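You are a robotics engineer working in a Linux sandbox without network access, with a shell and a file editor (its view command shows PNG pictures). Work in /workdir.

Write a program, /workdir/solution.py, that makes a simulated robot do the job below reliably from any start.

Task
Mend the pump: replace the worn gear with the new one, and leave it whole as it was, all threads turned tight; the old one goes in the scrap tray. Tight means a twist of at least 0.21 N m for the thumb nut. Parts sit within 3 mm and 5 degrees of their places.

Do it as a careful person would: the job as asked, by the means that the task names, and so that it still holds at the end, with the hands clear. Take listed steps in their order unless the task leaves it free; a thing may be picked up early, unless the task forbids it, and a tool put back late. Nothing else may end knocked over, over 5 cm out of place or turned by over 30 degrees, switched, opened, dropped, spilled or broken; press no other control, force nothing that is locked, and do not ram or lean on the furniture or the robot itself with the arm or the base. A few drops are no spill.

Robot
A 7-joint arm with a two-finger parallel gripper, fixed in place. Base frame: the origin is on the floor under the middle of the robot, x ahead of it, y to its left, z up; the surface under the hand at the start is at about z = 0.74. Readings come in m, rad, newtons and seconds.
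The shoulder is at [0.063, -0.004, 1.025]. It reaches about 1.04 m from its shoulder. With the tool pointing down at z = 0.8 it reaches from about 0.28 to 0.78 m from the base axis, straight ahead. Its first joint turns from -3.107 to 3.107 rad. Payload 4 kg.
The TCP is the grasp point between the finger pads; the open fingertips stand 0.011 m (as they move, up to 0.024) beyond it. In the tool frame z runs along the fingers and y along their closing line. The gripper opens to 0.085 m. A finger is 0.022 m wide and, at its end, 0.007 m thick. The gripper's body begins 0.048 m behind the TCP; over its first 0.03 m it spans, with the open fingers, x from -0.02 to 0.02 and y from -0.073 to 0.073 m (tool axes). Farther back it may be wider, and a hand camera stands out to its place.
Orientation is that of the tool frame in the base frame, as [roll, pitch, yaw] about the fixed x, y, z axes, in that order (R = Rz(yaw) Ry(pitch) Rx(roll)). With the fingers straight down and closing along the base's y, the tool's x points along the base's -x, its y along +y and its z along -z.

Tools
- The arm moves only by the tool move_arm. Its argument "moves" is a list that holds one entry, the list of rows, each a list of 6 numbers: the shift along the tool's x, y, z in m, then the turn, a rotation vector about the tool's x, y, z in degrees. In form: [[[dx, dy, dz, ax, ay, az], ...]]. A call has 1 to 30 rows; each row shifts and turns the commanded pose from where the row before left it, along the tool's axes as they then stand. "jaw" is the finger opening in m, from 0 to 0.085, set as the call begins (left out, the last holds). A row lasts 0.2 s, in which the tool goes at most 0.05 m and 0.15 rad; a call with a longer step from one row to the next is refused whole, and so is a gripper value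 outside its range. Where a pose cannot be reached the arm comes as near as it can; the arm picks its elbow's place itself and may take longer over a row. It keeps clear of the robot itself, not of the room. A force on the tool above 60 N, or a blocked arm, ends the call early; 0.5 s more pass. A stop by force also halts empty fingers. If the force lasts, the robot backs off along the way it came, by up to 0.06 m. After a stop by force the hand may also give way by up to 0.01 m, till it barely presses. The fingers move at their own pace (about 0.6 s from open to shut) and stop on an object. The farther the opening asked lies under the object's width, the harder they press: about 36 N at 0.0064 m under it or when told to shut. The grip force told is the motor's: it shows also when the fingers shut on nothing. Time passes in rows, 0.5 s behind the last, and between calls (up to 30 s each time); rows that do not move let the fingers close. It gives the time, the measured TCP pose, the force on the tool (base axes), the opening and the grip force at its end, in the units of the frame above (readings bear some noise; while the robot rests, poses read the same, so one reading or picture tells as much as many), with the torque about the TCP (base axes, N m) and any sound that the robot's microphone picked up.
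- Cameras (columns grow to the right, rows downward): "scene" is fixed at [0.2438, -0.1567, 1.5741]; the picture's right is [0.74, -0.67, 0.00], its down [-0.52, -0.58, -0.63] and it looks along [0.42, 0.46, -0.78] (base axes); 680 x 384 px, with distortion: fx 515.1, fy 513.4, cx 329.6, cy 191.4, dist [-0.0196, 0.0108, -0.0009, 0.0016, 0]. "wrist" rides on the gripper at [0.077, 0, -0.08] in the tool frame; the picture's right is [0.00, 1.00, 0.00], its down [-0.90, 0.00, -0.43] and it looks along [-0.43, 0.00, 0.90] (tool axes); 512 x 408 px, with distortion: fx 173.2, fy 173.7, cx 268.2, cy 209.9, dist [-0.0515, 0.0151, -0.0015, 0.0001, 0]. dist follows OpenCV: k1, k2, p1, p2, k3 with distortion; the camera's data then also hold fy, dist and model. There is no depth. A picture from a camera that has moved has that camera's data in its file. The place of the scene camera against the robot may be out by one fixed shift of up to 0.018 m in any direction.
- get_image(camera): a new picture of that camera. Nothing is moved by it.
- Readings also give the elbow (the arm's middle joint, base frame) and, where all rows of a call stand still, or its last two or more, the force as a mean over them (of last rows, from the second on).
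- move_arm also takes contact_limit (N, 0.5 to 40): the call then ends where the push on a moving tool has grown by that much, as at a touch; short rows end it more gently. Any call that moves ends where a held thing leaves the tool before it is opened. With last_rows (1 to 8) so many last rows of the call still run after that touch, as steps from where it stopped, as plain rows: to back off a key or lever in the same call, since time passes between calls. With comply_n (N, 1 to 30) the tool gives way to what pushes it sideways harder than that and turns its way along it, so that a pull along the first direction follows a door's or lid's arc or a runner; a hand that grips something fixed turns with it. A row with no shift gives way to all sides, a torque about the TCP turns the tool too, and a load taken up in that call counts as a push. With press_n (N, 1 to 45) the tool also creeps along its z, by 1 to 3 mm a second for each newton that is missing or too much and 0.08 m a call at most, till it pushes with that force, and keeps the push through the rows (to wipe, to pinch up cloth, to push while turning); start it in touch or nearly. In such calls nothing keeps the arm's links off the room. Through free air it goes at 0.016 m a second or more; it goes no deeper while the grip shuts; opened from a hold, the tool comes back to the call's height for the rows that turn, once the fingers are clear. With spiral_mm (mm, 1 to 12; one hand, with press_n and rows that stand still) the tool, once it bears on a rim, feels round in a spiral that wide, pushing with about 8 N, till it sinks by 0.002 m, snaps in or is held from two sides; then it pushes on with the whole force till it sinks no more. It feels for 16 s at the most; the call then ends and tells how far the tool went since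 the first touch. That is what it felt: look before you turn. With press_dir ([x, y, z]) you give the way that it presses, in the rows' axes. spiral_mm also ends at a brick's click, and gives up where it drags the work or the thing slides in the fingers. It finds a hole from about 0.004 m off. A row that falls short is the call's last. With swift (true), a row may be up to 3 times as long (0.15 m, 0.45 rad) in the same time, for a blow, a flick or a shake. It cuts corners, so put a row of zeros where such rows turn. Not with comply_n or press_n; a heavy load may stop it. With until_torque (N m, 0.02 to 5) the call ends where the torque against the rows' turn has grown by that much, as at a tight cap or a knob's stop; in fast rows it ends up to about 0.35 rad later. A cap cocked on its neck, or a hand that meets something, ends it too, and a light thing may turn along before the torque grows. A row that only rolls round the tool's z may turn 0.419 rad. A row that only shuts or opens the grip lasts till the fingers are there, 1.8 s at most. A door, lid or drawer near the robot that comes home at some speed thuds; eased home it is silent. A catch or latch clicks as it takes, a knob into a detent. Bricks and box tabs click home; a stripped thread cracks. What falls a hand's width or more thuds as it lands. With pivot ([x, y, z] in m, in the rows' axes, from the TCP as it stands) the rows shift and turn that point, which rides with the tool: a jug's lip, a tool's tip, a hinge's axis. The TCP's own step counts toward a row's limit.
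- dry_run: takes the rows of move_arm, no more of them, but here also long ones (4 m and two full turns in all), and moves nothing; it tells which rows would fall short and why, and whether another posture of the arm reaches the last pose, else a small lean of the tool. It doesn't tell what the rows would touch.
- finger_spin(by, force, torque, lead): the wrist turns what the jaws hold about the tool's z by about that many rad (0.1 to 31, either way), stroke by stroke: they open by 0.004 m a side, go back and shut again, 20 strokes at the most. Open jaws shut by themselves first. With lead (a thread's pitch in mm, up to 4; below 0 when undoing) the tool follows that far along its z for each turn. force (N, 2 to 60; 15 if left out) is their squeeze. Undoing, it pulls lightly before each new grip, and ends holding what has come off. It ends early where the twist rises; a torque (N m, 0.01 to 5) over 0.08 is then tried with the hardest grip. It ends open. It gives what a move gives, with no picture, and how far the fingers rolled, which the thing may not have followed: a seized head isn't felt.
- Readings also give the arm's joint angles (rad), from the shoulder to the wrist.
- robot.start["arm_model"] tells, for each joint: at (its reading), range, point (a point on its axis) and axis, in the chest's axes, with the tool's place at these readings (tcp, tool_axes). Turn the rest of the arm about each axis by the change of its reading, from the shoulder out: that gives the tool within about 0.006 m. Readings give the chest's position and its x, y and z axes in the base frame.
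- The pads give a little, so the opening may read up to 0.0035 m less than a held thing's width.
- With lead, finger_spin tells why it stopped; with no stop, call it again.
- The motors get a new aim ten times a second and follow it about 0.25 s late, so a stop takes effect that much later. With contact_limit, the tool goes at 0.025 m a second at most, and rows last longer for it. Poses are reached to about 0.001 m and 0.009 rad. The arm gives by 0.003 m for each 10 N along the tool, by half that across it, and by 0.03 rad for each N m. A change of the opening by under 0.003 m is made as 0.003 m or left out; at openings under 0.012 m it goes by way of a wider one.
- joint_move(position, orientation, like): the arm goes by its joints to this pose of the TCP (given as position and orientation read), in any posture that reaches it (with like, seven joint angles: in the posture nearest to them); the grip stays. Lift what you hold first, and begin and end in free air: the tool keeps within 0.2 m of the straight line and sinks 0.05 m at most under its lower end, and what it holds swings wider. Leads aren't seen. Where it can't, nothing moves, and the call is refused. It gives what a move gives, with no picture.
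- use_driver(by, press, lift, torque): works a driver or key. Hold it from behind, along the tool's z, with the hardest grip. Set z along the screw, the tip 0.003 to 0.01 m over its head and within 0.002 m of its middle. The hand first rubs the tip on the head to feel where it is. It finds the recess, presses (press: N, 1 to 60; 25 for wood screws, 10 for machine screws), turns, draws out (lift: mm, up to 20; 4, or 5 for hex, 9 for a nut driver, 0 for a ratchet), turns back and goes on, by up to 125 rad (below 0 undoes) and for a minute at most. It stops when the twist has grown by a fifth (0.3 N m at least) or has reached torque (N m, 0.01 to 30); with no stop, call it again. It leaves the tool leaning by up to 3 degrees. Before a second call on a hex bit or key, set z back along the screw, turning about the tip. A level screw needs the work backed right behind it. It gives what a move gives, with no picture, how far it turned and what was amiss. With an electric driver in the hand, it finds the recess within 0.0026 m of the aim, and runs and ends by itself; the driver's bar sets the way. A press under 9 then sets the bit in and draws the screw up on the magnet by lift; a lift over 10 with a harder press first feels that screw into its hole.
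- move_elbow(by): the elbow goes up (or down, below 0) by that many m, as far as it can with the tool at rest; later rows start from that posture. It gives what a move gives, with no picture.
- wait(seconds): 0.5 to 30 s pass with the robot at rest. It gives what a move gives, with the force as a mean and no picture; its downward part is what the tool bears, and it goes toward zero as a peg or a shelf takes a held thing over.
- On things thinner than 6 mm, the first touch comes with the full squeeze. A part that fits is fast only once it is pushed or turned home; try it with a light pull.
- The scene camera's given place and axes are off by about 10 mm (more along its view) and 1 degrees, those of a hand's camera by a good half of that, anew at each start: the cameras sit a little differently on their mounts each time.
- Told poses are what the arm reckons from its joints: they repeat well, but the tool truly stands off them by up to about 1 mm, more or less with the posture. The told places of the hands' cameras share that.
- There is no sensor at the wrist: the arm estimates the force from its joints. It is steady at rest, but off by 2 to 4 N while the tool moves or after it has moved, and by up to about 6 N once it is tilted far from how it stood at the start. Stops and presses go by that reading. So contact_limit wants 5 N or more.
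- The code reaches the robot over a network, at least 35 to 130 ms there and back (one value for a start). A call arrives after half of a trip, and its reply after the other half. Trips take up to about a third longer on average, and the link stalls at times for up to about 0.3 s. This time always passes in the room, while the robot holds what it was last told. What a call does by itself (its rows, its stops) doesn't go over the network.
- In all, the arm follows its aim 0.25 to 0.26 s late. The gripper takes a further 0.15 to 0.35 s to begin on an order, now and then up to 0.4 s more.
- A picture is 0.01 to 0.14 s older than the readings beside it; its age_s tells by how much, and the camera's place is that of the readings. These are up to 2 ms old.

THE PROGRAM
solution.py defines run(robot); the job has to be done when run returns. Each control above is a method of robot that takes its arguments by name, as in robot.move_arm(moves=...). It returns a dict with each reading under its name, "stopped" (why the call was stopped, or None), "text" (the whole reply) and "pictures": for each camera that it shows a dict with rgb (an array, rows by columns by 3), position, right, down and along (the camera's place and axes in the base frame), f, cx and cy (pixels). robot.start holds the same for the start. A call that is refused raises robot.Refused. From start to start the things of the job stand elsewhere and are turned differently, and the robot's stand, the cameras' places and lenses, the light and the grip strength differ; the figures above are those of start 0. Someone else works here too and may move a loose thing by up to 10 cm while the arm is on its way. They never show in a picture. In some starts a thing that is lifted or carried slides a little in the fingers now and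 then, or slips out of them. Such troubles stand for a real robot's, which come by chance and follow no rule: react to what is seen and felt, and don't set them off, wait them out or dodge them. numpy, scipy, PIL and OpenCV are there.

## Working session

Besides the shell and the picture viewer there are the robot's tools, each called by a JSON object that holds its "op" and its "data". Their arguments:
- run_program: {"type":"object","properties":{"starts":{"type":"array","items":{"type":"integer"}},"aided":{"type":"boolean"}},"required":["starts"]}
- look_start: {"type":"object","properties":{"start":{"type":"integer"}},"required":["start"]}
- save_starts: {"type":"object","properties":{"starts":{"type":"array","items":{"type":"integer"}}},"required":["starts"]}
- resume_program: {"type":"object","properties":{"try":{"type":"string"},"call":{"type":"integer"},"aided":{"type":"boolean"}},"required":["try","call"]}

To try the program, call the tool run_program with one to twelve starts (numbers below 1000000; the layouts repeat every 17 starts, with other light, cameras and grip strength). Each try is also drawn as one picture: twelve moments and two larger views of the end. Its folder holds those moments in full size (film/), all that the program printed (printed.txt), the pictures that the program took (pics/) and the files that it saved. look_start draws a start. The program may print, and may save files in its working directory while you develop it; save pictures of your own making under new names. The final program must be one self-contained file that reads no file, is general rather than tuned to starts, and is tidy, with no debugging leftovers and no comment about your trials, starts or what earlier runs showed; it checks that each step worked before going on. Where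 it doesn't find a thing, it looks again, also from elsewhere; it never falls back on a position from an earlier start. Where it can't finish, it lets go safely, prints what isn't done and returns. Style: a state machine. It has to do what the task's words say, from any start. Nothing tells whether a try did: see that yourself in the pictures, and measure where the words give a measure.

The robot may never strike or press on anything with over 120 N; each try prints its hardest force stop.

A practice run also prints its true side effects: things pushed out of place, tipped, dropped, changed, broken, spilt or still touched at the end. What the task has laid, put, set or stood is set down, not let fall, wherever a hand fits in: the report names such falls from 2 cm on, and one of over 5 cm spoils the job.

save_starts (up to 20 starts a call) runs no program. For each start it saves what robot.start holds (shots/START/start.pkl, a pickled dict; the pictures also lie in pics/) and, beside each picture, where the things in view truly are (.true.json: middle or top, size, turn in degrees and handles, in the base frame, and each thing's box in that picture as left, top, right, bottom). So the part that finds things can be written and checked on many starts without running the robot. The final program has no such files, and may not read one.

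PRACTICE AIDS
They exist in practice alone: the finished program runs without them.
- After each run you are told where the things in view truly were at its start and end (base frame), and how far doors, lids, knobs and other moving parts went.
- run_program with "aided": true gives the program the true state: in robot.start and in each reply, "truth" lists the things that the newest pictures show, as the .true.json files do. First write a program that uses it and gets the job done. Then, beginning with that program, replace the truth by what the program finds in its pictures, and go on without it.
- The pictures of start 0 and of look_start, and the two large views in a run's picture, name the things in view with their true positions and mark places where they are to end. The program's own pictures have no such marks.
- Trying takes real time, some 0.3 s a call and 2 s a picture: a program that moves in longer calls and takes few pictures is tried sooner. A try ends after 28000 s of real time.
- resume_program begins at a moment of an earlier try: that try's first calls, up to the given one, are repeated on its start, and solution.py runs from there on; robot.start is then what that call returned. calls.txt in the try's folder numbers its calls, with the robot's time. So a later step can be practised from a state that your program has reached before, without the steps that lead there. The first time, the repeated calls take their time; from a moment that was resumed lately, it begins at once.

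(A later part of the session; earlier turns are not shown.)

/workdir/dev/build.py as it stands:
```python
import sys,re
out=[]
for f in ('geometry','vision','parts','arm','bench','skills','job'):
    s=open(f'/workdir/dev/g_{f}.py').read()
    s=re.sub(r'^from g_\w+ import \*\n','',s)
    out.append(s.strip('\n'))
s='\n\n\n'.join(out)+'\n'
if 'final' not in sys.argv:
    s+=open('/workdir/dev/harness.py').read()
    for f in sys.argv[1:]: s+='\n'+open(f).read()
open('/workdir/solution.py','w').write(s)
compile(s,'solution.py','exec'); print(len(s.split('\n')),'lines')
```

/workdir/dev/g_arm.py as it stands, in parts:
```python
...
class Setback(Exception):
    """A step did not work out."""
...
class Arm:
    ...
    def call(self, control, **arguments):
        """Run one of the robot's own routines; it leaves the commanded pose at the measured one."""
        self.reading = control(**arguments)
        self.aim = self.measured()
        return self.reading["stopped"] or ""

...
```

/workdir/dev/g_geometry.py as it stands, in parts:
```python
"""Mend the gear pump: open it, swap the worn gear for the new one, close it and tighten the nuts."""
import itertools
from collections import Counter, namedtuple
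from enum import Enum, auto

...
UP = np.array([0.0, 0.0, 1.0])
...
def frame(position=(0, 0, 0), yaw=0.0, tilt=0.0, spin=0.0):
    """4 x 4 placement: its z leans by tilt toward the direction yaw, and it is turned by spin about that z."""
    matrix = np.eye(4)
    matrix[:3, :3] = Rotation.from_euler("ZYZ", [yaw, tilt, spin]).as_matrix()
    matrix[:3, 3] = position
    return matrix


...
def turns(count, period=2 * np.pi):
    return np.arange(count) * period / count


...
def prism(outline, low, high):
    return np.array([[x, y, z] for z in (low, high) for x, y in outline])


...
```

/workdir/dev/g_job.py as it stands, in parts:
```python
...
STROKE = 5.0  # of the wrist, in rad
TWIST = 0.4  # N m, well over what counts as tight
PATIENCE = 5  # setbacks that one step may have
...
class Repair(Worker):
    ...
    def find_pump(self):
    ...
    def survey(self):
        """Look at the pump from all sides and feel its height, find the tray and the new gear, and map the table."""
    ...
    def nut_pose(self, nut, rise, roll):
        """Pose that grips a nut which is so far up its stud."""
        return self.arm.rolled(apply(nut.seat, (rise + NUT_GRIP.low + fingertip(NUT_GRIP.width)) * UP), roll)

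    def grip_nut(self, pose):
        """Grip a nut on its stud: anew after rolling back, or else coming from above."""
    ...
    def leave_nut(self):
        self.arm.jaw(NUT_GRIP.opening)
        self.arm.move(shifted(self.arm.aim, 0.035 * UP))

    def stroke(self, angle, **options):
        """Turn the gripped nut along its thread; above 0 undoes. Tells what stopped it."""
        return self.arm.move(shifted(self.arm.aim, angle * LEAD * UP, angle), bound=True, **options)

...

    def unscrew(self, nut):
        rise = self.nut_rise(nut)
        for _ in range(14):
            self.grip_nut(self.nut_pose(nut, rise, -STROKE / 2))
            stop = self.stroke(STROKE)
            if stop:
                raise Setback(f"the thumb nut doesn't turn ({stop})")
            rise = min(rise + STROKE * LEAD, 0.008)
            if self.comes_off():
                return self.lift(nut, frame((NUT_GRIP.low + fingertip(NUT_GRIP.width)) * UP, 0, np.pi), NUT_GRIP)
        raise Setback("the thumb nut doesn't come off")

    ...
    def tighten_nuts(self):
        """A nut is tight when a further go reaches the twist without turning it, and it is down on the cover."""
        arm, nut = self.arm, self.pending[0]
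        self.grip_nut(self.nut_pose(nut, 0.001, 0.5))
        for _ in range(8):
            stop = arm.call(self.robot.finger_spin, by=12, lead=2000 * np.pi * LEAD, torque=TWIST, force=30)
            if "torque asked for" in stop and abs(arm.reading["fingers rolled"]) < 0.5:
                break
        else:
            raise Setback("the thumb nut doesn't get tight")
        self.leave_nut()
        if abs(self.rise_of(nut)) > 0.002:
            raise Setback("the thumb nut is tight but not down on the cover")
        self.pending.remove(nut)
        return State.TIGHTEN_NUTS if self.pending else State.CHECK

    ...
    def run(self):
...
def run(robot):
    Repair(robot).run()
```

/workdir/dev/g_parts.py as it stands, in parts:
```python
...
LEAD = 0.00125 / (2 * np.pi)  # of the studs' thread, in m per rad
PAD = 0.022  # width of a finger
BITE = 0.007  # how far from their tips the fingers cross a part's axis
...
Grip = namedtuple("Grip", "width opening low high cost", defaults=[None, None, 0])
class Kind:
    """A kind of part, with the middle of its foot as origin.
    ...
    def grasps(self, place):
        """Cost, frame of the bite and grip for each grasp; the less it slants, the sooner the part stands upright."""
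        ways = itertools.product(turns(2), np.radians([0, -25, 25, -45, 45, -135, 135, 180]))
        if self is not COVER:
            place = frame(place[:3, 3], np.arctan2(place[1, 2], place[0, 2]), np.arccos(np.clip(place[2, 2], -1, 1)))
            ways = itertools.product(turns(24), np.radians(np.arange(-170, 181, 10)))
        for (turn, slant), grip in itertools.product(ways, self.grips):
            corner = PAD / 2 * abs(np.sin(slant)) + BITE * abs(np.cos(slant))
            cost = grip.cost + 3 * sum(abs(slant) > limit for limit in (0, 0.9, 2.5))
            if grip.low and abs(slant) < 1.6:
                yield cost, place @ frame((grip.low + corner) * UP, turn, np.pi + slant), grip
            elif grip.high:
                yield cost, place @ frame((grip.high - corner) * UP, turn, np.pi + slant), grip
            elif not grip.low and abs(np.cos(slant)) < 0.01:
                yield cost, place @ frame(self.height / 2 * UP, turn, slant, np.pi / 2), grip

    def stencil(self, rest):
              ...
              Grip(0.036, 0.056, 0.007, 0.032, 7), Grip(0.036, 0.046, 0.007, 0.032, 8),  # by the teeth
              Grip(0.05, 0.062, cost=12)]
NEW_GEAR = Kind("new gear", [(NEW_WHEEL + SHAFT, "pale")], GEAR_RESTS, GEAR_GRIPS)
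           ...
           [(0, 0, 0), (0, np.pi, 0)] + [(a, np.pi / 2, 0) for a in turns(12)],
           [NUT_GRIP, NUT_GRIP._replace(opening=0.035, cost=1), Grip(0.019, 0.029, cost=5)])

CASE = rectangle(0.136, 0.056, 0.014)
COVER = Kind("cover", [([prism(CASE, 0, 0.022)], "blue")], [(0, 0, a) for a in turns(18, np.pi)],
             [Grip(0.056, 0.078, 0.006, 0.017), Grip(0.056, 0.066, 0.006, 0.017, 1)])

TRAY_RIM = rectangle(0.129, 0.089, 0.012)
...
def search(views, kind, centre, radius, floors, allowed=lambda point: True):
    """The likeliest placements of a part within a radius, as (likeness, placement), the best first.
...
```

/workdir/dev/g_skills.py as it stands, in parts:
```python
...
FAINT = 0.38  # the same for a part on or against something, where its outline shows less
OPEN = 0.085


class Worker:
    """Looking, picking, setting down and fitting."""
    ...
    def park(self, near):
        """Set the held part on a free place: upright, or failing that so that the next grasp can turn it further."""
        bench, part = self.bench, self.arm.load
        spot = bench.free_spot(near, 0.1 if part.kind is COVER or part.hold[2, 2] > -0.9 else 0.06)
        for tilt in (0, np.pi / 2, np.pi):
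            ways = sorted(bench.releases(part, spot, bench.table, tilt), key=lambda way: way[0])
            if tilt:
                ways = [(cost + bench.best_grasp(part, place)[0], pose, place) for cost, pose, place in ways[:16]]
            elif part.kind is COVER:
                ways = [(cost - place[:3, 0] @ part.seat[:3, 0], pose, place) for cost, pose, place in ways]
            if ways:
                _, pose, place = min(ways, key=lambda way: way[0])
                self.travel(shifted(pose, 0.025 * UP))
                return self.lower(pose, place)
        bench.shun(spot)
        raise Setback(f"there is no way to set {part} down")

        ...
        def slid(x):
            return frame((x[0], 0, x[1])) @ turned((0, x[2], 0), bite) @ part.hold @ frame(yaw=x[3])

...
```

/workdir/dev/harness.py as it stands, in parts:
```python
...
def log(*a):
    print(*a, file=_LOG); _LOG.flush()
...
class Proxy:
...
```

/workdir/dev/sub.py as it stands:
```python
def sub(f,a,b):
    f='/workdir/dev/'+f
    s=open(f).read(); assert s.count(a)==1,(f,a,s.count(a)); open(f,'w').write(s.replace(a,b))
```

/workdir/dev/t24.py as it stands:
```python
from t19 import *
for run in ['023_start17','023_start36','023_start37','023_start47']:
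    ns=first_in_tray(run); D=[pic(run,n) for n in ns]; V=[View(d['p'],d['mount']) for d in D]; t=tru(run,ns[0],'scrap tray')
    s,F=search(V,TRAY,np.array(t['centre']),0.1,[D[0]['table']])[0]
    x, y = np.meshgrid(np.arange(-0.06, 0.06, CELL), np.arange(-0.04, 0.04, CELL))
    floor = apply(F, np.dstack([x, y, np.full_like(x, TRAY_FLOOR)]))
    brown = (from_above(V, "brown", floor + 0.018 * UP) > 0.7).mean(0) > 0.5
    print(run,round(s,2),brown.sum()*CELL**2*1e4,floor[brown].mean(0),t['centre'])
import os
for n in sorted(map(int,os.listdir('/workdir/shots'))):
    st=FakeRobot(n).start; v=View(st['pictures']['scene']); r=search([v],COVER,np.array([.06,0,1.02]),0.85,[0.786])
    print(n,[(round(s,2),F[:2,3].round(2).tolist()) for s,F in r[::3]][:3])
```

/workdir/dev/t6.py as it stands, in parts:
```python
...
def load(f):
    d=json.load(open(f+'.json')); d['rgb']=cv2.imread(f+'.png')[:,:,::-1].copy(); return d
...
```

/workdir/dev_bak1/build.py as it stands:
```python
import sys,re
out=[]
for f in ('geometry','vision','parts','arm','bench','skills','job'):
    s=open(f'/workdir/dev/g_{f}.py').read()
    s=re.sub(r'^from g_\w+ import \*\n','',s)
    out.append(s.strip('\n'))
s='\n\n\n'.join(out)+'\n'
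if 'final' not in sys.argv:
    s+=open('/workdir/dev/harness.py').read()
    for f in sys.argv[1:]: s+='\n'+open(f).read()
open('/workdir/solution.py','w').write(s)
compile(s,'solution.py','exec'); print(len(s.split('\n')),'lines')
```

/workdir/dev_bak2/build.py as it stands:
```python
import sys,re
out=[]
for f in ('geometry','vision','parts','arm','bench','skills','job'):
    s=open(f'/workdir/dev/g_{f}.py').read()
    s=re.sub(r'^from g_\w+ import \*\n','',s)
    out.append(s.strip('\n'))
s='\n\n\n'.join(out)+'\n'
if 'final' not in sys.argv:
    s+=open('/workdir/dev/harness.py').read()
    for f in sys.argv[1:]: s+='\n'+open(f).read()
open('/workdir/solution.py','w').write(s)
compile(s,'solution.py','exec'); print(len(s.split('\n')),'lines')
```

{"op": "run_program", "data": {"starts": [0,13], "aided": true}}

```text
start 0: the program ran to its end; ended at 290 s after 215 calls; force stops 0; side effects: none; picture: runs/024_start0/film.png
truly, at the start (base frame, m): new gear middle [0.671, 0.121, 0.765], turned 166.0 degrees; pump gasket middle [0.61, 0.25, 0.791], turned -90.0 degrees; pump cover middle [0.61, 0.25, 0.797], turned -90.0 degrees; thumb nut middle [0.61, 0.304, 0.817], turned -90.0 degrees; thumb nut middle [0.61, 0.196, 0.817], turned -90.0 degrees; scrap tray top [0.7, 0.01, 0.744], turned -90.0 degrees; leaflet middle [0.808, 0.342, 0.873], turned -90.0 degrees
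truly, at the end (base frame, m): new gear middle [0.671, 0.121, 0.765], turned 166.0 degrees; pump gasket middle [0.61, 0.25, 0.791], turned -90.0 degrees; pump cover middle [0.61, 0.25, 0.797], turned -90.0 degrees; thumb nut middle [0.61, 0.304, 0.817], turned -136.0 degrees; thumb nut middle [0.61, 0.196, 0.817], turned -147.0 degrees; scrap tray top [0.7, 0.01, 0.744], turned -90.0 degrees; leaflet middle [0.808, 0.342, 0.873], turned -90.0 degrees; scrap tray middle [0.7, 0.01, 0.752], turned -90.0 degrees

start 13: the program ran to its end; ended at 308 s after 215 calls; force stops 0; side effects: none; picture: runs/024_start13/film.png
truly, at the start (base frame, m): new gear middle [0.539, 0.098, 0.764], turned 141.0 degrees; pump gasket middle [0.61, 0.3, 0.791], turned -90.0 degrees; pump cover middle [0.61, 0.3, 0.797], turned -90.0 degrees; thumb nut middle [0.61, 0.354, 0.817], turned -90.0 degrees; thumb nut middle [0.61, 0.246, 0.817], turned -90.0 degrees; scrap tray top [0.654, 0.06, 0.744], turned 81.0 degrees; scrap tray middle [0.654, 0.06, 0.752], turned 81.0 degrees
truly, at the end (base frame, m): new gear middle [0.539, 0.098, 0.764], turned 141.0 degrees; pump gasket middle [0.61, 0.3, 0.791], turned -90.0 degrees; pump cover middle [0.61, 0.3, 0.797], turned -90.0 degrees; thumb nut middle [0.61, 0.354, 0.817], turned -138.0 degrees; thumb nut middle [0.61, 0.246, 0.817], turned -144.0 degrees; scrap tray top [0.654, 0.06, 0.744], turned 81.0 degrees; leaflet middle [0.816, 0.394, 0.873], turned -83.0 degrees; scrap tray middle [0.654, 0.06, 0.752], turned 81.0 degrees
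```

```bash
cd /workdir/runs; for r in 024_start0 024_start13; do grep -E "^(initial|base|RAMP|loosened|tightened|other|hand)|fing " $r/log.txt | sed -e 's/np.float64//g' | cut -c1-420; grep TIGHT $r/log.txt | awk '{printf "(%s %s) ",$2,$3}'; echo; done
```

```text
initial [([0.61, 0.304, 0.817], -90.0), ([0.61, 0.196, 0.817], -90.0)]
base [-0.29, -0.13, -0.11]
RAMP [(0.524, -0.03), (0.543, -0.09), (0.564, -0.01), (0.584, -0.02), (0.602, -0.05), (0.623, -0.07), (0.644, -0.09), (0.665, -0.12), (0.682, -0.06), (0.703, -0.03), (0.724, -0.08), (0.745, -0.06), (0.763, -0.02), (0.784, -0.02)]
RAMP [(2.306, 0.11), (2.323, 0.18)]
RAMP [(2.306, 0.13), (2.29, 0.13), (2.267, 0.11)]
loosened [([0.61, 0.304, 0.818], 11.0), ([0.61, 0.196, 0.817], -90.0)]
  [76] fing {'by': 12, 'lead': 1.25, 'torque': 0.4, 'force': 30} t=104.2 p=[0.6095 0.3044 0.8343] o=[-3.138, 0.003, -0.279] q7=-0.76 q3=0.0 F=[-0.9, 0.1, -1.7] Mz=0.08 w=0.0409 the twist at the wrist rose to the torque asked for fingers rolled: 2.129
  [77] fing {'by': 12, 'lead': 1.25, 'torque': 0.4, 'force': 30} t=116.8 p=[0.6093 0.3049 0.8338] o=[-3.142, 0.004, -0.621] q7=-1.06 q3=0.1 F=[-1.7, -0.9, -0.1] Mz=0.11 w=0.0409 the twist at the wrist rose to the torque asked for fingers rolled: 0.192
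tightened [([0.61, 0.304, 0.817], -139.0), ([0.61, 0.196, 0.817], -90.0)]
  [94] fing {'by': 12, 'lead': 1.25, 'torque': 0.4, 'force': 30} t=157.5 p=[0.61   0.1963 0.8343] o=[3.14, 0.005, -0.653] q7=-1.33 q3=-0.6 F=[-0.9, -0.8, 1.1] Mz=0.04 w=0.0409 the twist at the wrist rose to the torque asked for fingers rolled: 2.426
  [95] fing {'by': 12, 'lead': 1.25, 'torque': 0.4, 'force': 30} t=169.3 p=[0.6102 0.1962 0.8344] o=[3.142, 0.007, -0.717] q7=-1.38 q3=-0.6 F=[-0.2, -0.4, -0.7] Mz=0.02 w=0.0409 the twist at the wrist rose to the torque asked for fingers rolled: 0.017
other tightened [([0.61, 0.304, 0.817], -139.0), ([0.61, 0.196, 0.817], -147.0)]
base [-0.19, 0.23, -0.02]
RAMP [(0.517, -0.16), (0.536, -0.23), (0.557, -0.43), (0.578, -0.24), (0.597, 0.0), (0.618, -0.09), (0.639, -0.21), (0.658, -0.23), (0.681, -0.16), (0.7, -0.01), (0.723, -0.34), (0.742, -0.42), (0.766, -0.27), (0.782, -0.42), (0.803, 0.02), (0.821, -0.05)]
loosened again [([0.61, 0.304, 0.817], -132.0), ([0.61, 0.196, 0.817], -147.0)]
RAMP [(0.471, 0.48), (0.419, 0.3), (0.368, 0.15)]
hand tightened [([0.61, 0.304, 0.817], -136.0), ([0.61, 0.196, 0.817], -147.0)]
(0.316 -0.03) (0.267 0.31) (0.215 0.11) (0.162 0.35) (0.112 0.06) (0.061 -0.04) (0.016 0.4) (-0.031 0.5) (-0.08 0.36) (-0.132 0.23) (-0.182 0.16) (-0.232 0.32) (-0.284 -0.06) (-0.337 0.0) (-0.388 -0.02) (-0.438 0.03) (-0.482 0.08) (-0.529 0.44) (-0.576 0.35) (-0.632 0.48) (-0.677 0.31) (-0.733 0.27) (-0.78 0.27) (-0.831 0.32) (-0.888 0.22) (-0.938 0.11) (-0.99 0.08) (-1.035 -0.01) (-1.08 0.28) (-1.126 0.42) 
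initial [([0.61, 0.354, 0.817], -90.0), ([0.61, 0.246, 0.817], -90.0)]
base [-0.02, 0.1, 0.07]
RAMP [(0.59, -0.01), (0.609, 0.06), (0.63, 0.05), (0.651, -0.04), (0.672, 0.09), (0.69, 0.07), (0.71, 0.16), (0.728, 0.07), (0.756, 0.02), (0.772, -0.09), (0.789, -0.08), (0.812, -0.07), (0.833, -0.05), (0.85, 0.03)]
RAMP [(2.374, -0.11), (2.395, 0.0)]
RAMP [(2.377, -0.06), (2.358, -0.02), (2.335, -0.02)]
loosened [([0.61, 0.354, 0.818], 11.0), ([0.61, 0.246, 0.817], -90.0)]
  [77] fing {'by': 12, 'lead': 1.25, 'torque': 0.4, 'force': 30} t=119.7 p=[0.61   0.3544 0.8357] o=[-3.138, 0.009, -0.515] q7=-1.23 q3=-0.3 F=[0.2, 0.1, -0.8] Mz=-0.05 w=0.0407 the twist at the wrist rose to the torque asked for fingers rolled: 2.182
  [78] fing {'by': 12, 'lead': 1.25, 'torque': 0.4, 'force': 30} t=131.6 p=[0.6101 0.3544 0.8352] o=[-3.14, 0.009, -0.602] q7=-1.31 q3=-0.3 F=[1.1, 0.0, -0.4] Mz=0.09 w=0.0407 the twist at the wrist rose to the torque asked for fingers rolled: 0.017
tightened [([0.61, 0.354, 0.817], -140.0), ([0.61, 0.246, 0.817], -90.0)]
  [95] fing {'by': 12, 'lead': 1.25, 'torque': 0.4, 'force': 30} t=173.1 p=[0.6103 0.2461 0.8345] o=[-3.142, 0.005, -0.674] q7=-1.34 q3=-0.4 F=[0.7, -0.6, 0.6] Mz=-0.03 w=0.0416 the twist at the wrist rose to the torque asked for fingers rolled: 2.566
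  [96] fing {'by': 12, 'lead': 1.25, 'torque': 0.4, 'force': 30} t=185.5 p=[0.6105 0.2458 0.8343] o=[3.142, 0.004, -0.721] q7=-1.37 q3=-0.4 F=[0.0, 0.1, 0.3] Mz=-0.06 w=0.04 the twist at the wrist rose to the torque asked for fingers rolled: 0.017
other tightened [([0.61, 0.354, 0.817], -139.0), ([0.61, 0.246, 0.817], -144.0)]
base [-0.08, 0.18, 0.01]
RAMP [(0.588, -0.16), (0.607, -0.43), (0.627, -0.36), (0.646, -0.28), (0.664, -0.29), (0.686, -0.4), (0.707, -0.35), (0.73, -0.13), (0.749, -0.13), (0.772, -0.29), (0.789, -0.12), (0.811, -0.16), (0.833, -0.32), (0.856, 0.16), (0.872, -0.21), (0.896, 0.02)]
loosened again [([0.61, 0.354, 0.817], -134.0), ([0.61, 0.246, 0.817], -144.0)]
RAMP [(0.531, -0.06), (0.482, 0.12), (0.433, 0.33)]
hand tightened [([0.61, 0.354, 0.817], -138.0), ([0.61, 0.246, 0.817], -144.0)]
(0.386 0.25) (0.333 0.08) (0.278 0.09) (0.229 -0.04) (0.178 0.2) (0.124 0.04) (0.077 -0.02) (0.026 -0.09) (-0.021 0.44) (-0.066 0.38) (-0.115 0.24) (-0.166 0.27) (-0.214 0.13) (-0.269 0.34) (-0.319 0.34) (-0.372 0.06) (-0.426 0.06) (-0.475 -0.07) (-0.52 -0.04) (-0.568 0.26) (-0.614 0.37) (-0.668 0.41) (-0.714 0.17) (-0.77 0.08) (-0.819 0.13) (-0.867 0.2) (-0.925 0.18) (-0.972 0.08) (-1.028 -0.18) (-1.074 0.09) 
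```

```bash
cd /workdir/dev; cat > m_torque.py <<'E'
def MODE(job):
    job.find_pump(); job.survey(); arm=job.arm
    def truth(tag):
        r=job.robot.get_image(camera='wrist')
        log('RES',tag,[(t['centre'][2],t['yaw']) for t in r['truth'] if t['name']=='thumb nut'])
    for nut,seq in zip(job.nuts,((0.21,0.3,0.4,0.5,0.7,1.2),(0.33,0.33,0.4,0.4))):
        job.grip_nut(job.nut_pose(nut,0,0)); log('RES grip',arm.reading['gripper_force']); job.stroke(2.0); job.leave_nut()
        job.grip_nut(job.nut_pose(nut,0.001,0.5))
        for tq in seq:
            stop=arm.call(job.robot.finger_spin,by=12,lead=1.25,torque=tq,force=30)
            truth(f"{tq} {arm.reading['fingers rolled']} {stop} {[l for l in arm.reading['text'].split(chr(10)) if 'crack' in l or 'sound' in l]}")
        job.leave_nut()
E
python3 build.py m_torque.py
```

```text
1413 lines
```

{"op": "run_program", "data": {"starts": [1,5,6,8], "aided": true}}

```text
start 1: the program ran to its end; ended at 278 s after 70 calls; force stops 0; side effects: none; picture: runs/025_start1/film.png
truly, at the start (base frame, m): new gear middle [0.48, -0.002, 0.765], turned 180.0 degrees; pump gasket middle [0.61, 0.2, 0.791], turned -90.0 degrees; pump cover middle [0.61, 0.2, 0.797], turned -90.0 degrees; thumb nut middle [0.61, 0.254, 0.817], turned -90.0 degrees; thumb nut middle [0.61, 0.146, 0.817], turned -90.0 degrees; scrap tray top [0.7, -0.04, 0.744], turned -90.0 degrees; scrap tray middle [0.7, -0.04, 0.752], turned -90.0 degrees
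truly, at the end (base frame, m): new gear middle [0.48, -0.002, 0.765], turned 180.0 degrees; pump gasket middle [0.61, 0.2, 0.791], turned -90.0 degrees; pump cover middle [0.61, 0.2, 0.797], turned -90.0 degrees; thumb nut middle [0.61, 0.254, 0.817], turned -145.0 degrees; thumb nut middle [0.61, 0.146, 0.817], turned -140.0 degrees; scrap tray top [0.7, -0.04, 0.744], turned -90.0 degrees; scrap tray middle [0.7, -0.04, 0.752], turned -90.0 degrees; leaflet middle [0.779, 0.353, 0.873], turned -84.0 degrees

start 5: the program ran to its end; ended at 302 s after 69 calls; force stops 0; side effects: none; picture: runs/025_start5/film.png
truly, at the start (base frame, m): new gear middle [0.495, 0.127, 0.765], turned -117.0 degrees; pump gasket middle [0.61, 0.3, 0.791], turned -90.0 degrees; pump cover middle [0.61, 0.3, 0.797], turned -90.0 degrees; thumb nut middle [0.61, 0.354, 0.817], turned -90.0 degrees; thumb nut middle [0.61, 0.246, 0.817], turned -90.0 degrees; scrap tray top [0.7, 0.06, 0.744], turned -90.0 degrees
truly, at the end (base frame, m): new gear middle [0.495, 0.127, 0.765], turned -117.0 degrees; pump gasket middle [0.61, 0.3, 0.791], turned -90.0 degrees; pump cover middle [0.61, 0.3, 0.797], turned -90.0 degrees; thumb nut middle [0.61, 0.354, 0.817], turned 168.0 degrees; thumb nut middle [0.61, 0.246, 0.817], turned -138.0 degrees; scrap tray middle [0.7, 0.06, 0.752], turned -90.0 degrees; leaflet middle [0.827, 0.414, 0.873], turned -90.0 degrees

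start 6: the program ran to its end; ended at 300 s after 70 calls; force stops 0; side effects: none; picture: runs/025_start6/film.png
truly, at the start (base frame, m): new gear middle [0.579, 0.245, 0.765], turned -39.0 degrees; pump gasket middle [0.66, 0.25, 0.791], turned -90.0 degrees; pump cover middle [0.66, 0.25, 0.797], turned -90.0 degrees; thumb nut middle [0.66, 0.304, 0.817], turned -90.0 degrees; thumb nut middle [0.66, 0.196, 0.817], turned -90.0 degrees; scrap tray top [0.724, 0.06, 0.744], turned 176.0 degrees; scrap tray middle [0.724, 0.06, 0.752], turned 176.0 degrees
truly, at the end (base frame, m): new gear middle [0.579, 0.245, 0.765], turned -39.0 degrees; pump gasket middle [0.66, 0.25, 0.791], turned -90.0 degrees; pump cover middle [0.66, 0.25, 0.797], turned -90.0 degrees; thumb nut middle [0.66, 0.304, 0.817], turned -167.0 degrees; thumb nut middle [0.66, 0.196, 0.817], turned -140.0 degrees; scrap tray top [0.724, 0.06, 0.744], turned 176.0 degrees; scrap tray middle [0.724, 0.06, 0.752], turned 176.0 degrees; leaflet middle [0.892, 0.363, 0.873], turned -101.0 degrees

start 8: the program ran to its end; ended at 276 s after 70 calls; force stops 0; side effects: none; picture: runs/025_start8/film.png
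truly, at the start (base frame, m): new gear middle [0.683, 0.104, 0.765], turned -10.0 degrees; pump gasket middle [0.61, 0.1, 0.791], turned -90.0 degrees; pump cover middle [0.61, 0.1, 0.797], turned -90.0 degrees; thumb nut middle [0.61, 0.154, 0.817], turned -90.0 degrees; thumb nut middle [0.61, 0.046, 0.817], turned -90.0 degrees; scrap tray top [0.687, -0.065, 0.744], turned -54.0 degrees
truly, at the end (base frame, m): new gear middle [0.683, 0.104, 0.765], turned -10.0 degrees; pump gasket middle [0.61, 0.1, 0.791], turned -90.0 degrees; pump cover middle [0.61, 0.1, 0.797], turned -90.0 degrees; thumb nut middle [0.61, 0.154, 0.817], turned -149.0 degrees; thumb nut middle [0.61, 0.046, 0.817], turned -142.0 degrees; scrap tray top [0.687, -0.065, 0.744], turned -54.0 degrees; scrap tray middle [0.687, -0.065, 0.752], turned -54.0 degrees; leaflet middle [0.876, 0.174, 0.873], turned -90.0 degrees
```

```bash
cd /workdir/runs; for r in 025_*; do echo $r; grep "^RES" $r/log.txt | cut -c1-220; done
```

```text
025_start1
RES grip 47.0
RES 0.21 2.583 the twist at the wrist rose to the torque asked for [] [(0.817, -122.0), (0.817, -90.0)]
RES 0.3 0.297 the twist at the wrist rose to the torque asked for [] [(0.817, -129.0), (0.817, -90.0)]
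RES 0.4 0.017 the twist at the wrist rose to the torque asked for [] [(0.817, -137.0), (0.817, -90.0)]
RES 0.5 0.017 the twist at the wrist rose to the torque asked for [] [(0.817, -143.0), (0.817, -90.0)]
RES 0.7 5.166 the twist at the wrist rose to the torque asked for [] [(0.817, -145.0), (0.817, -90.0)]
RES 1.2 2.374 it turns too hard, or the strokes slip, at about 0.86 N m [] [(0.817, -145.0), (0.817, -90.0)]
RES grip 46.6
RES 0.33 2.426 the twist at the wrist rose to the torque asked for [] [(0.817, -145.0), (0.817, -126.0)]
RES 0.33 0.017 the twist at the wrist rose to the torque asked for [] [(0.817, -145.0), (0.817, -129.0)]
RES 0.4 0.017 the twist at the wrist rose to the torque asked for [] [(0.817, -145.0), (0.817, -135.0)]
RES 0.4 0.017 the twist at the wrist rose to the torque asked for [] [(0.817, -145.0), (0.817, -140.0)]
025_start5
RES grip 38.9
RES 0.21 2.059 the twist at the wrist rose to the torque asked for [] [(0.817, -115.0), (0.817, -90.0)]
RES 0.3 0.035 the twist at the wrist rose to the torque asked for [] [(0.817, -135.0), (0.817, -90.0)]
RES 0.4 0.035 the twist at the wrist rose to the torque asked for [] [(0.817, -145.0), (0.817, -90.0)]
RES 0.5 3.037 the twist at the wrist rose to the torque asked for [] [(0.817, -146.0), (0.817, -90.0)]
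RES 0.7 7.278 the twist at the wrist rose to the torque asked for [] [(0.817, -148.0), (0.817, -90.0)]
RES 1.2 2.95 it turns too hard, or the strokes slip, at about 0.61 N m [] [(0.817, 168.0), (0.817, -90.0)]
RES grip 38.9
RES 0.33 2.251 the twist at the wrist rose to the torque asked for [] [(0.817, 168.0), (0.817, -118.0)]
RES 0.33 0.017 the twist at the wrist rose to the torque asked for [] [(0.817, 168.0), (0.817, -129.0)]
RES 0.4 0.017 the twist at the wrist rose to the torque asked for [] [(0.817, 168.0), (0.817, -133.0)]
RES 0.4 0.017 the twist at the wrist rose to the torque asked for [] [(0.817, 168.0), (0.817, -138.0)]
025_start6
RES grip 37.7
RES 0.21 2.199 the twist at the wrist rose to the torque asked for [] [(0.817, -113.0), (0.817, -90.0)]
RES 0.3 0.017 the twist at the wrist rose to the torque asked for [] [(0.817, -128.0), (0.817, -90.0)]
RES 0.4 0.297 the twist at the wrist rose to the torque asked for [] [(0.817, -134.0), (0.817, -90.0)]
RES 0.5 0.035 the twist at the wrist rose to the torque asked for [] [(0.817, -140.0), (0.817, -90.0)]
RES 0.7 10.472  [] [(0.817, -166.0), (0.817, -90.0)]
RES 1.2 4.643 it turns too hard, or the strokes slip, at about 0.79 N m [] [(0.817, -167.0), (0.817, -90.0)]
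RES grip 37.1
RES 0.33 2.566 the twist at the wrist rose to the torque asked for [] [(0.817, -167.0), (0.817, -125.0)]
RES 0.33 0.017 the twist at the wrist rose to the torque asked for [] [(0.817, -167.0), (0.817, -133.0)]
RES 0.4 0.035 the twist at the wrist rose to the torque asked for [] [(0.817, -167.0), (0.817, -138.0)]
RES 0.4 0.017 the twist at the wrist rose to the torque asked for [] [(0.817, -167.0), (0.817, -140.0)]
025_start8
RES grip 38.7
RES 0.21 2.409 the twist at the wrist rose to the torque asked for [] [(0.817, -118.0), (0.817, -90.0)]
RES 0.3 0.035 the twist at the wrist rose to the torque asked for [] [(0.817, -128.0), (0.817, -90.0)]
RES 0.4 0.017 the twist at the wrist rose to the torque asked for [] [(0.817, -134.0), (0.817, -90.0)]
RES 0.5 0.017 the twist at the wrist rose to the torque asked for [] [(0.817, -140.0), (0.817, -90.0)]
RES 0.7 5.917 it turns too hard, or the strokes slip, at about 0.60 N m [] [(0.817, -143.0), (0.817, -90.0)]
RES 1.2 1.745 it turns too hard, or the strokes slip, at about 0.90 N m [] [(0.817, -149.0), (0.817, -90.0)]
RES grip 38.7
RES 0.33 2.409 the twist at the wrist rose to the torque asked for [] [(0.817, -149.0), (0.817, -136.0)]
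RES 0.33 0.017 the twist at the wrist rose to the torque asked for [] [(0.817, -149.0), (0.817, -142.0)]
RES 0.4 0.017 the twist at the wrist rose to the torque asked for [] [(0.817, -149.0), (0.817, -142.0)]
RES 0.4 0.017 the twist at the wrist rose to the torque asked for [] [(0.817, -149.0), (0.817, -142.0)]
```

```bash
cd /workdir/dev; python3 - <<'E'
from sub import sub
sub('g_geometry.py','import itertools\n','import itertools\nimport re\n')
sub('g_job.py','TWIST = 0.4  # N m','TWIST = 0.36  # N m')
sub('g_job.py','''        """A nut is tight when a further go reaches the twist without turning it, and it is down on the cover."""
        arm, nut = self.arm, self.pending[0]
        self.grip_nut(self.nut_pose(nut, 0.001, 0.5))
        for _ in range(8):
            stop = arm.call(self.robot.finger_spin, by=12, lead=2000 * np.pi * LEAD, torque=TWIST, force=30)
            if "torque asked for" in stop and abs(arm.reading["fingers rolled"]) < 0.5:
                break
        else:
            raise Setback("the thumb nut doesn't get tight")
''','''        """A nut is tight when it bears the twist twice in a row and is down on the cover."""
        nut = self.pending[0]
        self.grip_nut(self.nut_pose(nut, 0.001, 0.5))
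        if not any(self.bears_twist() and self.bears_twist() for _ in range(4)):
            raise Setback("the thumb nut doesn't get tight")
''')
sub('g_job.py','''    def unscrew(self, nut):''','''    def bears_twist(self):
        """Turn the gripped nut on; tells whether the twist got high, even if the pads then slid."""
        stop = self.arm.call(self.robot.finger_spin, by=12, lead=2000 * np.pi * LEAD, torque=TWIST, force=30)
        slid_at = re.search(r"at about ([\\d.]+) N m", stop)
        return float(slid_at[1]) > 0.85 * TWIST if slid_at else "torque asked for" in stop

    def unscrew(self, nut):''')
sub('g_parts.py','''        ways = itertools.product(turns(2), np.radians([0, -25, 25, -45, 45, -135, 135, 180]))
        if self is not COVER:
            place = frame(place[:3, 3], np.arctan2(place[1, 2], place[0, 2]), np.arccos(np.clip(place[2, 2], -1, 1)))
            ways = itertools.product(turns(24), np.radians(np.arange(-170, 181, 10)))
        for (turn, slant), grip in itertools.product(ways, self.grips):
            corner = PAD / 2 * abs(np.sin(slant)) + BITE * abs(np.cos(slant))
            cost = grip.cost + 3 * sum(abs(slant) > limit for limit in (0, 0.9, 2.5))
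            if grip.low and abs(slant) < 1.6:
                yield cost, place @ frame((grip.low + corner) * UP, turn, np.pi + slant), grip
            elif grip.high:
                yield cost, place @ frame((grip.high - corner) * UP, turn, np.pi + slant), grip
            elif not grip.low and abs(np.cos(slant)) < 0.01:
                yield cost, place @ frame(self.height / 2 * UP, turn, slant, np.pi / 2), grip
''','''        sides, slants = turns(2), [0, -25, 25, -45, 45, -135, 135, 180]
        if self is not COVER:
            place = frame(place[:3, 3], np.arctan2(place[1, 2], place[0, 2]), np.arccos(np.clip(place[2, 2], -1, 1)))
            sides, slants = turns(24), range(-170, 181, 10)
        for side, slant, grip in itertools.product(sides, np.radians(slants), self.grips):
            corner = PAD / 2 * abs(np.sin(slant)) + BITE * abs(np.cos(slant))
            cost = grip.cost + 3 * sum(abs(slant) > limit for limit in (0, 0.9, 2.5))
            if grip.low and abs(slant) < 1.6:
                yield cost, place @ frame((grip.low + corner) * UP, side, np.pi + slant), grip
            elif grip.high:
                yield cost, place @ frame((grip.high - corner) * UP, side, np.pi + slant), grip
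            elif not grip.low and slant == 0:
                yield cost, place @ frame(self.height / 2 * UP, side + np.pi / 2, np.pi / 2, np.pi / 2), grip
''')
sub('g_parts.py','Grip(0.05, 0.062, cost=12)','Grip(0.05, 0.062, cost=18)')
sub('g_parts.py','Grip(0.019, 0.029, cost=5)','Grip(0.019, 0.029, cost=11)')
sub('g_parts.py','''COVER = Kind("cover", [([prism(CASE, 0, 0.022)], "blue")], [(0, 0, a) for a in turns(18, np.pi)],
             [Grip(0.056, 0.078, 0.006, 0.017), Grip(0.056, 0.066, 0.006, 0.017, 1)])''','''COVER = Kind("cover", [([prism(CASE, 0, 0.022)], "blue")],
             [(a, tilt, np.pi / 2) for a in turns(18, np.pi) for tilt in (0, np.pi / 2)],
             [Grip(0.056, 0.078, 0.006, 0.017), Grip(0.056, 0.066, 0.006, 0.017, 1), Grip(0.022, 0.044, cost=11)])''')
sub('g_skills.py','''        for tilt in (0, np.pi / 2, np.pi):
''','''        for tilt in (0, np.pi / 2, np.pi) if part.grip.low or part.kind is not COVER else [TOPPLE]:
''')
sub('g_skills.py','''OPEN = 0.085
''','''OPEN = 0.085
TOPPLE = 0.75  # tilt at which the cover, held by its faces, is let go so that it comes to lie flat
''')
E
cat > m_drop.py <<'E'
import random
_rng = None; _plan = None; _done = set(); _state = None
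DROP_P = {'thumb nut': 0.5, 'cover': 0.7, 'worn gear': 0.7, 'new gear': 0.8}
_lift0 = Worker.lift
def _lift(self, part, hold, grip):
    global _plan
    key = (id(part), part.seated)
    _plan = None
    if key not in _done and not part.askew and hold[2, 2] < -0.99:
        _done.add(key)
        if _rng.random() < DROP_P[part.kind.name]:
            _plan = [0 if _rng.random() < (0.25 if part.seated else 0.08) else 1, _rng.uniform(0.1, 0.95)]
    return _lift0(self, part, hold, grip)
Worker.lift = _lift
_get0 = Proxy.__getattr__
def _get(s, name):
    f = _get0(s, name)
    if name != 'move_arm': return f
    def g(**k):
        global _plan
        if _plan and JOB.arm.load and len(k['moves'][0]) >= 4:
            _plan[0] -= 1
            if _plan[0] < 0:
                rows = k['moves'][0]; n = max(1, min(len(rows) - 1, int(_plan[1] * len(rows)))); _plan = None
                log('## FORCED DROP', JOB.arm.load.kind.name, n, len(rows))
                f(**{**k, 'moves': [rows[:n]]})
                f(moves=[rows[n:n + 3]], jaw=JOB.arm.load.grip.width + 0.01)
                r = f(moves=[[[0] * 6]], jaw=0); r['stopped'] = 'dropped'
                return r
        return f(**k)
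    return g
Proxy.__getattr__ = _get
def MODE(job):
    global _rng
    _rng = random.Random(int(job.robot.start['pictures']['scene']['rgb'].astype(int).sum()))
    job.run()
E
python3 t24.py | tail -29 | cut -c1-110 | awk 'NR%3==0'; python3 build.py m_drop.py
```

```text
2 [(np.float32(0.68), [0.62, 0.25]), (np.float32(0.25), [0.83, 0.23]), (np.float32(0.14), [0.8, 0.16])]
5 [(np.float32(0.73), [0.6, 0.29])]
8 [(np.float32(0.8), [0.61, 0.1])]
11 [(np.float32(0.87), [0.6, 0.33])]
14 [(np.float32(0.85), [0.71, 0.22])]
17 [(np.float32(0.76), [0.64, 0.25])]
20 [(np.float32(0.75), [0.63, 0.2])]
31 [(np.float32(0.83), [0.66, 0.25])]
1003 [(np.float32(0.83), [0.62, 0.25])]
1442 lines
```

{"op": "run_program", "data": {"starts": [0,2,10,14], "aided": true}}

```text
start 0: the program ran to its end; ended at 624 s after 333 calls; force stops 0; side effects: none; picture: runs/026_start0/film.png
truly, at the start (base frame, m): new gear middle [0.671, 0.121, 0.765], turned 166.0 degrees; pump gasket middle [0.61, 0.25, 0.791], turned -90.0 degrees; pump cover middle [0.61, 0.25, 0.797], turned -90.0 degrees; thumb nut middle [0.61, 0.304, 0.817], turned -90.0 degrees; thumb nut middle [0.61, 0.196, 0.817], turned -90.0 degrees; scrap tray top [0.7, 0.01, 0.744], turned -90.0 degrees; leaflet middle [0.808, 0.342, 0.873], turned -90.0 degrees
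truly, at the end (base frame, m): steel gear middle [0.61, 0.267, 0.779], turned -90.0 degrees; new gear middle [0.615, 0.23, 0.789], turned -133.0 degrees; pump gasket middle [0.61, 0.25, 0.791], turned -90.0 degrees; pump cover middle [0.457, 0.252, 0.751], turned -90.0 degrees; thumb nut middle [0.49, 0.382, 0.749], turned -120.0 degrees; thumb nut middle [0.49, 0.122, 0.749], turned 30.0 degrees; worn gear middle [0.7, 0.006, 0.769], turned -36.0 degrees; scrap tray top [0.7, 0.005, 0.744], turned -88.0 degrees; leaflet middle [0.808, 0.342, 0.873], turned -90.0 degrees; scrap tray middle [0.7, 0.005, 0.752], turned -88.0 degrees
REMOVE_NUTS: the thumb nut slipped out of the fingers
REMOVE_COVER: the cover slipped out of the fingers
SCRAP_WORN_GEAR: the worn gear slipped out of the fingers
FIT_NEW_GEAR: the new gear slipped out of the fingers
FIT_NEW_GEAR: the hand doesn't fit in at the new gear
FIT_NEW_GEAR: the hand doesn't fit in at the new gear
FIT_NEW_GEAR: the hand doesn't fit in at the new gear
FIT_NEW_GEAR: the hand doesn't fit in at the new gear
FIT_NEW_GEAR: the hand doesn't fit in at the new gear
Not done: FIT_NEW_GEAR, FIT_COVER, FIT_NUTS, TIGHTEN_NUTS, CHECK

start 2: the program ran to its end; ended at 581 s after 289 calls; force stops 0; side effects: none; picture: runs/026_start2/film.png
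truly, at the start (base frame, m): new gear middle [0.689, 0.311, 0.765], turned 0.0 degrees; pump gasket middle [0.61, 0.25, 0.791], turned -90.0 degrees; pump cover middle [0.61, 0.25, 0.797], turned -90.0 degrees; thumb nut middle [0.61, 0.304, 0.817], turned -90.0 degrees; thumb nut middle [0.61, 0.196, 0.817], turned -90.0 degrees; scrap tray top [0.679, 0.043, 0.744], turned 180.0 degrees; scrap tray middle [0.679, 0.043, 0.752], turned 180.0 degrees
truly, at the end (base frame, m): steel gear middle [0.61, 0.267, 0.779], turned -91.0 degrees; new gear middle [0.689, 0.311, 0.765], turned 0.0 degrees; pump gasket middle [0.61, 0.25, 0.791], turned -90.0 degrees; pump cover middle [0.456, 0.251, 0.751], turned -90.0 degrees; thumb nut middle [0.49, 0.382, 0.749], turned 35.0 degrees; thumb nut middle [0.49, 0.121, 0.749], turned 29.0 degrees; worn gear middle [0.61, 0.234, 0.779], turned -73.0 degrees; scrap tray top [0.679, 0.043, 0.744], turned 180.0 degrees; scrap tray middle [0.679, 0.043, 0.752], turned 180.0 degrees; leaflet middle [0.856, 0.329, 0.873], turned -85.0 degrees
REMOVE_COVER: the cover slipped out of the fingers
SCRAP_WORN_GEAR: the worn gear slipped out of the fingers
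SCRAP_WORN_GEAR: the fingers missed the worn gear
SCRAP_WORN_GEAR: the fingers missed the worn gear
SCRAP_WORN_GEAR: the fingers missed the worn gear
SCRAP_WORN_GEAR: the fingers missed the worn gear
SCRAP_WORN_GEAR: the fingers missed the worn gear
Not done: SCRAP_WORN_GEAR, FIT_NEW_GEAR, FIT_COVER, FIT_NUTS, TIGHTEN_NUTS, CHECK

start 10: the program ran to its end; ended at 1200 s after 581 calls; force stops 0; side effects: none; picture: runs/026_start10/film.png
truly, at the start (base frame, m): new gear middle [0.457, 0.24, 0.765], turned 146.0 degrees; pump gasket middle [0.61, 0.3, 0.791], turned -90.0 degrees; pump cover middle [0.61, 0.3, 0.797], turned -90.0 degrees; thumb nut middle [0.61, 0.354, 0.817], turned -90.0 degrees; thumb nut middle [0.61, 0.246, 0.817], turned -90.0 degrees; scrap tray top [0.486, 0.128, 0.744], turned -5.0 degrees; scrap tray middle [0.486, 0.128, 0.752], turned -5.0 degrees
truly, at the end (base frame, m): pump gasket middle [0.61, 0.3, 0.791], turned -90.0 degrees; pump cover middle [0.61, 0.3, 0.797], turned -90.0 degrees; thumb nut middle [0.61, 0.354, 0.817], turned 10.0 degrees; thumb nut middle [0.61, 0.246, 0.817], turned -103.0 degrees; worn gear middle [0.484, 0.128, 0.769], turned -71.0 degrees; scrap tray top [0.486, 0.128, 0.744], turned -5.0 degrees; scrap tray middle [0.486, 0.128, 0.752], turned -5.0 degrees
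REMOVE_NUTS: the thumb nut slipped out of the fingers
REMOVE_NUTS: there is no way to set the thumb nut down
REMOVE_NUTS: the thumb nut slipped out of the fingers
REMOVE_COVER: the cover slipped out of the fingers
SCRAP_WORN_GEAR: the worn gear slipped out of the fingers
FIT_NEW_GEAR: the new gear slipped out of the fingers
FIT_NUTS: the thumb nut slipped out of the fingers
The pump is mended and the worn gear lies in the scrap tray.

start 14: the program ran to its end; ended at 1446 s after 864 calls; force stops 0; side effects: none; picture: runs/026_start14/film.png
truly, at the start (base frame, m): new gear middle [0.691, 0.08, 0.758], turned -59.0 degrees; pump gasket middle [0.66, 0.25, 0.791], turned -90.0 degrees; pump cover middle [0.66, 0.25, 0.797], turned -90.0 degrees; thumb nut middle [0.66, 0.304, 0.817], turned -90.0 degrees; thumb nut middle [0.66, 0.196, 0.817], turned -90.0 degrees; scrap tray top [0.751, 0.01, 0.744], turned -91.0 degrees
truly, at the end (base frame, m): pump gasket middle [0.66, 0.25, 0.791], turned -90.0 degrees; pump cover middle [0.66, 0.249, 0.797], turned -90.0 degrees; thumb nut middle [0.509, 0.248, 0.754], turned -135.0 degrees; thumb nut middle [0.54, 0.121, 0.749], turned 34.0 degrees; worn gear middle [0.752, 0.01, 0.769], turned -72.0 degrees; scrap tray top [0.751, 0.01, 0.744], turned -91.0 degrees; leaflet middle [0.838, 0.31, 0.873], turned -89.0 degrees; scrap tray middle [0.751, 0.01, 0.752], turned -91.0 degrees
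REMOVE_NUTS: the thumb nut slipped out of the fingers
REMOVE_COVER: the cover slipped out of the fingers
FIT_NEW_GEAR: the new gear slipped out of the fingers
FIT_NUTS: the thumb nut slipped out of the fingers
FIT_NUTS: the thumb nut doesn't stand up
FIT_NUTS: the thumb nut doesn't stand up
FIT_NUTS: the thumb nut doesn't stand up
FIT_NUTS: the thumb nut doesn't stand up
FIT_NUTS: the thumb nut doesn't stand up
Not done: FIT_NUTS, TIGHTEN_NUTS, CHECK
```

```bash
cd /workdir/runs; for r in 026_*; do echo $r; grep -nE "^(##|!!|Trace|> (remove_cover|scrap|fit_|tight|check ))" $r/log.txt | cut -c1-120 | sed -e 's/ (real.*//' | tr '\n' ';'; echo; done
```

```text
026_start0
109:## FORCED DROP thumb nut 4 7;113:!! SETBACK the thumb nut slipped out of the fingers;222:> remove_cover;235:## FORCED DROP cover 3 7;239:!! SETBACK the cover slipped out of the fingers;243:> remove_cover;279:> scrap_worn_gear;288:## FORCED DROP worn gear 4 9;292:!! SETBACK the worn gear slipped out of the fingers;296:> scrap_worn_gear;355:> fit_new_gear;404:## FORCED DROP new gear 6 9;408:!! SETBACK the new gear slipped out of the fingers;412:> fit_new_gear;427:!! SETBACK the hand doesn't fit in at the new gear;431:> fit_new_gear;445:!! SETBACK the hand doesn't fit in at the new gear;449:> fit_new_gear;463:!! SETBACK the hand doesn't fit in at the new gear;467:> fit_new_gear;481:!! SETBACK the hand doesn't fit in at the new gear;485:> fit_new_gear;499:!! SETBACK the hand doesn't fit in at the new gear;
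026_start10
190:## FORCED DROP thumb nut 2 5;194:!! SETBACK the thumb nut slipped out of the fingers;227:!! SETBACK there is no way to set the thumb nut down;259:## FORCED DROP thumb nut 3 5;263:!! SETBACK the thumb nut slipped out of the fingers;328:> remove_cover;335:## FORCED DROP cover 7 10;339:!! SETBACK the cover slipped out of the fingers;343:> remove_cover;378:> scrap_worn_gear;386:## FORCED DROP worn gear 6 7;390:!! SETBACK the worn gear slipped out of the fingers;394:> scrap_worn_gear;404:> fit_new_gear;427:## FORCED DROP new gear 1 6;431:!! SETBACK the new gear slipped out of the fingers;435:> fit_new_gear;542:> fit_cover;573:> fit_nuts;595:## FORCED DROP thumb nut 5 14;599:!! SETBACK the thumb nut slipped out of the fingers;603:> fit_nuts;716:> fit_nuts;797:> tighten_nuts;810:> tighten_nuts;825:> check;
026_start14
104:## FORCED DROP thumb nut 4 5;108:!! SETBACK the thumb nut slipped out of the fingers;214:> remove_cover;222:## FORCED DROP cover 8 10;226:!! SETBACK the cover slipped out of the fingers;230:> remove_cover;268:> scrap_worn_gear;293:> fit_new_gear;371:## FORCED DROP new gear 1 9;375:!! SETBACK the new gear slipped out of the fingers;379:> fit_new_gear;507:> fit_cover;541:> fit_nuts;563:## FORCED DROP thumb nut 20 30;567:!! SETBACK the thumb nut slipped out of the fingers;571:> fit_nuts;773:!! SETBACK the thumb nut doesn't stand up;777:> fit_nuts;910:!! SETBACK the thumb nut doesn't stand up;914:> fit_nuts;1042:!! SETBACK the thumb nut doesn't stand up;1046:> fit_nuts;1179:!! SETBACK the thumb nut doesn't stand up;1183:> fit_nuts;1316:!! SETBACK the thumb nut doesn't stand up;
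026_start2
182:> remove_cover;189:## FORCED DROP cover 7 10;193:!! SETBACK the cover slipped out of the fingers;197:> remove_cover;236:> scrap_worn_gear;247:!! SETBACK the worn gear slipped out of the fingers;251:> scrap_worn_gear;282:!! SETBACK the fingers missed the worn gear;286:> scrap_worn_gear;316:!! SETBACK the fingers missed the worn gear;320:> scrap_worn_gear;350:!! SETBACK the fingers missed the worn gear;354:> scrap_worn_gear;382:!! SETBACK the fingers missed the worn gear;386:> scrap_worn_gear;415:!! SETBACK the fingers missed the worn gear;
```

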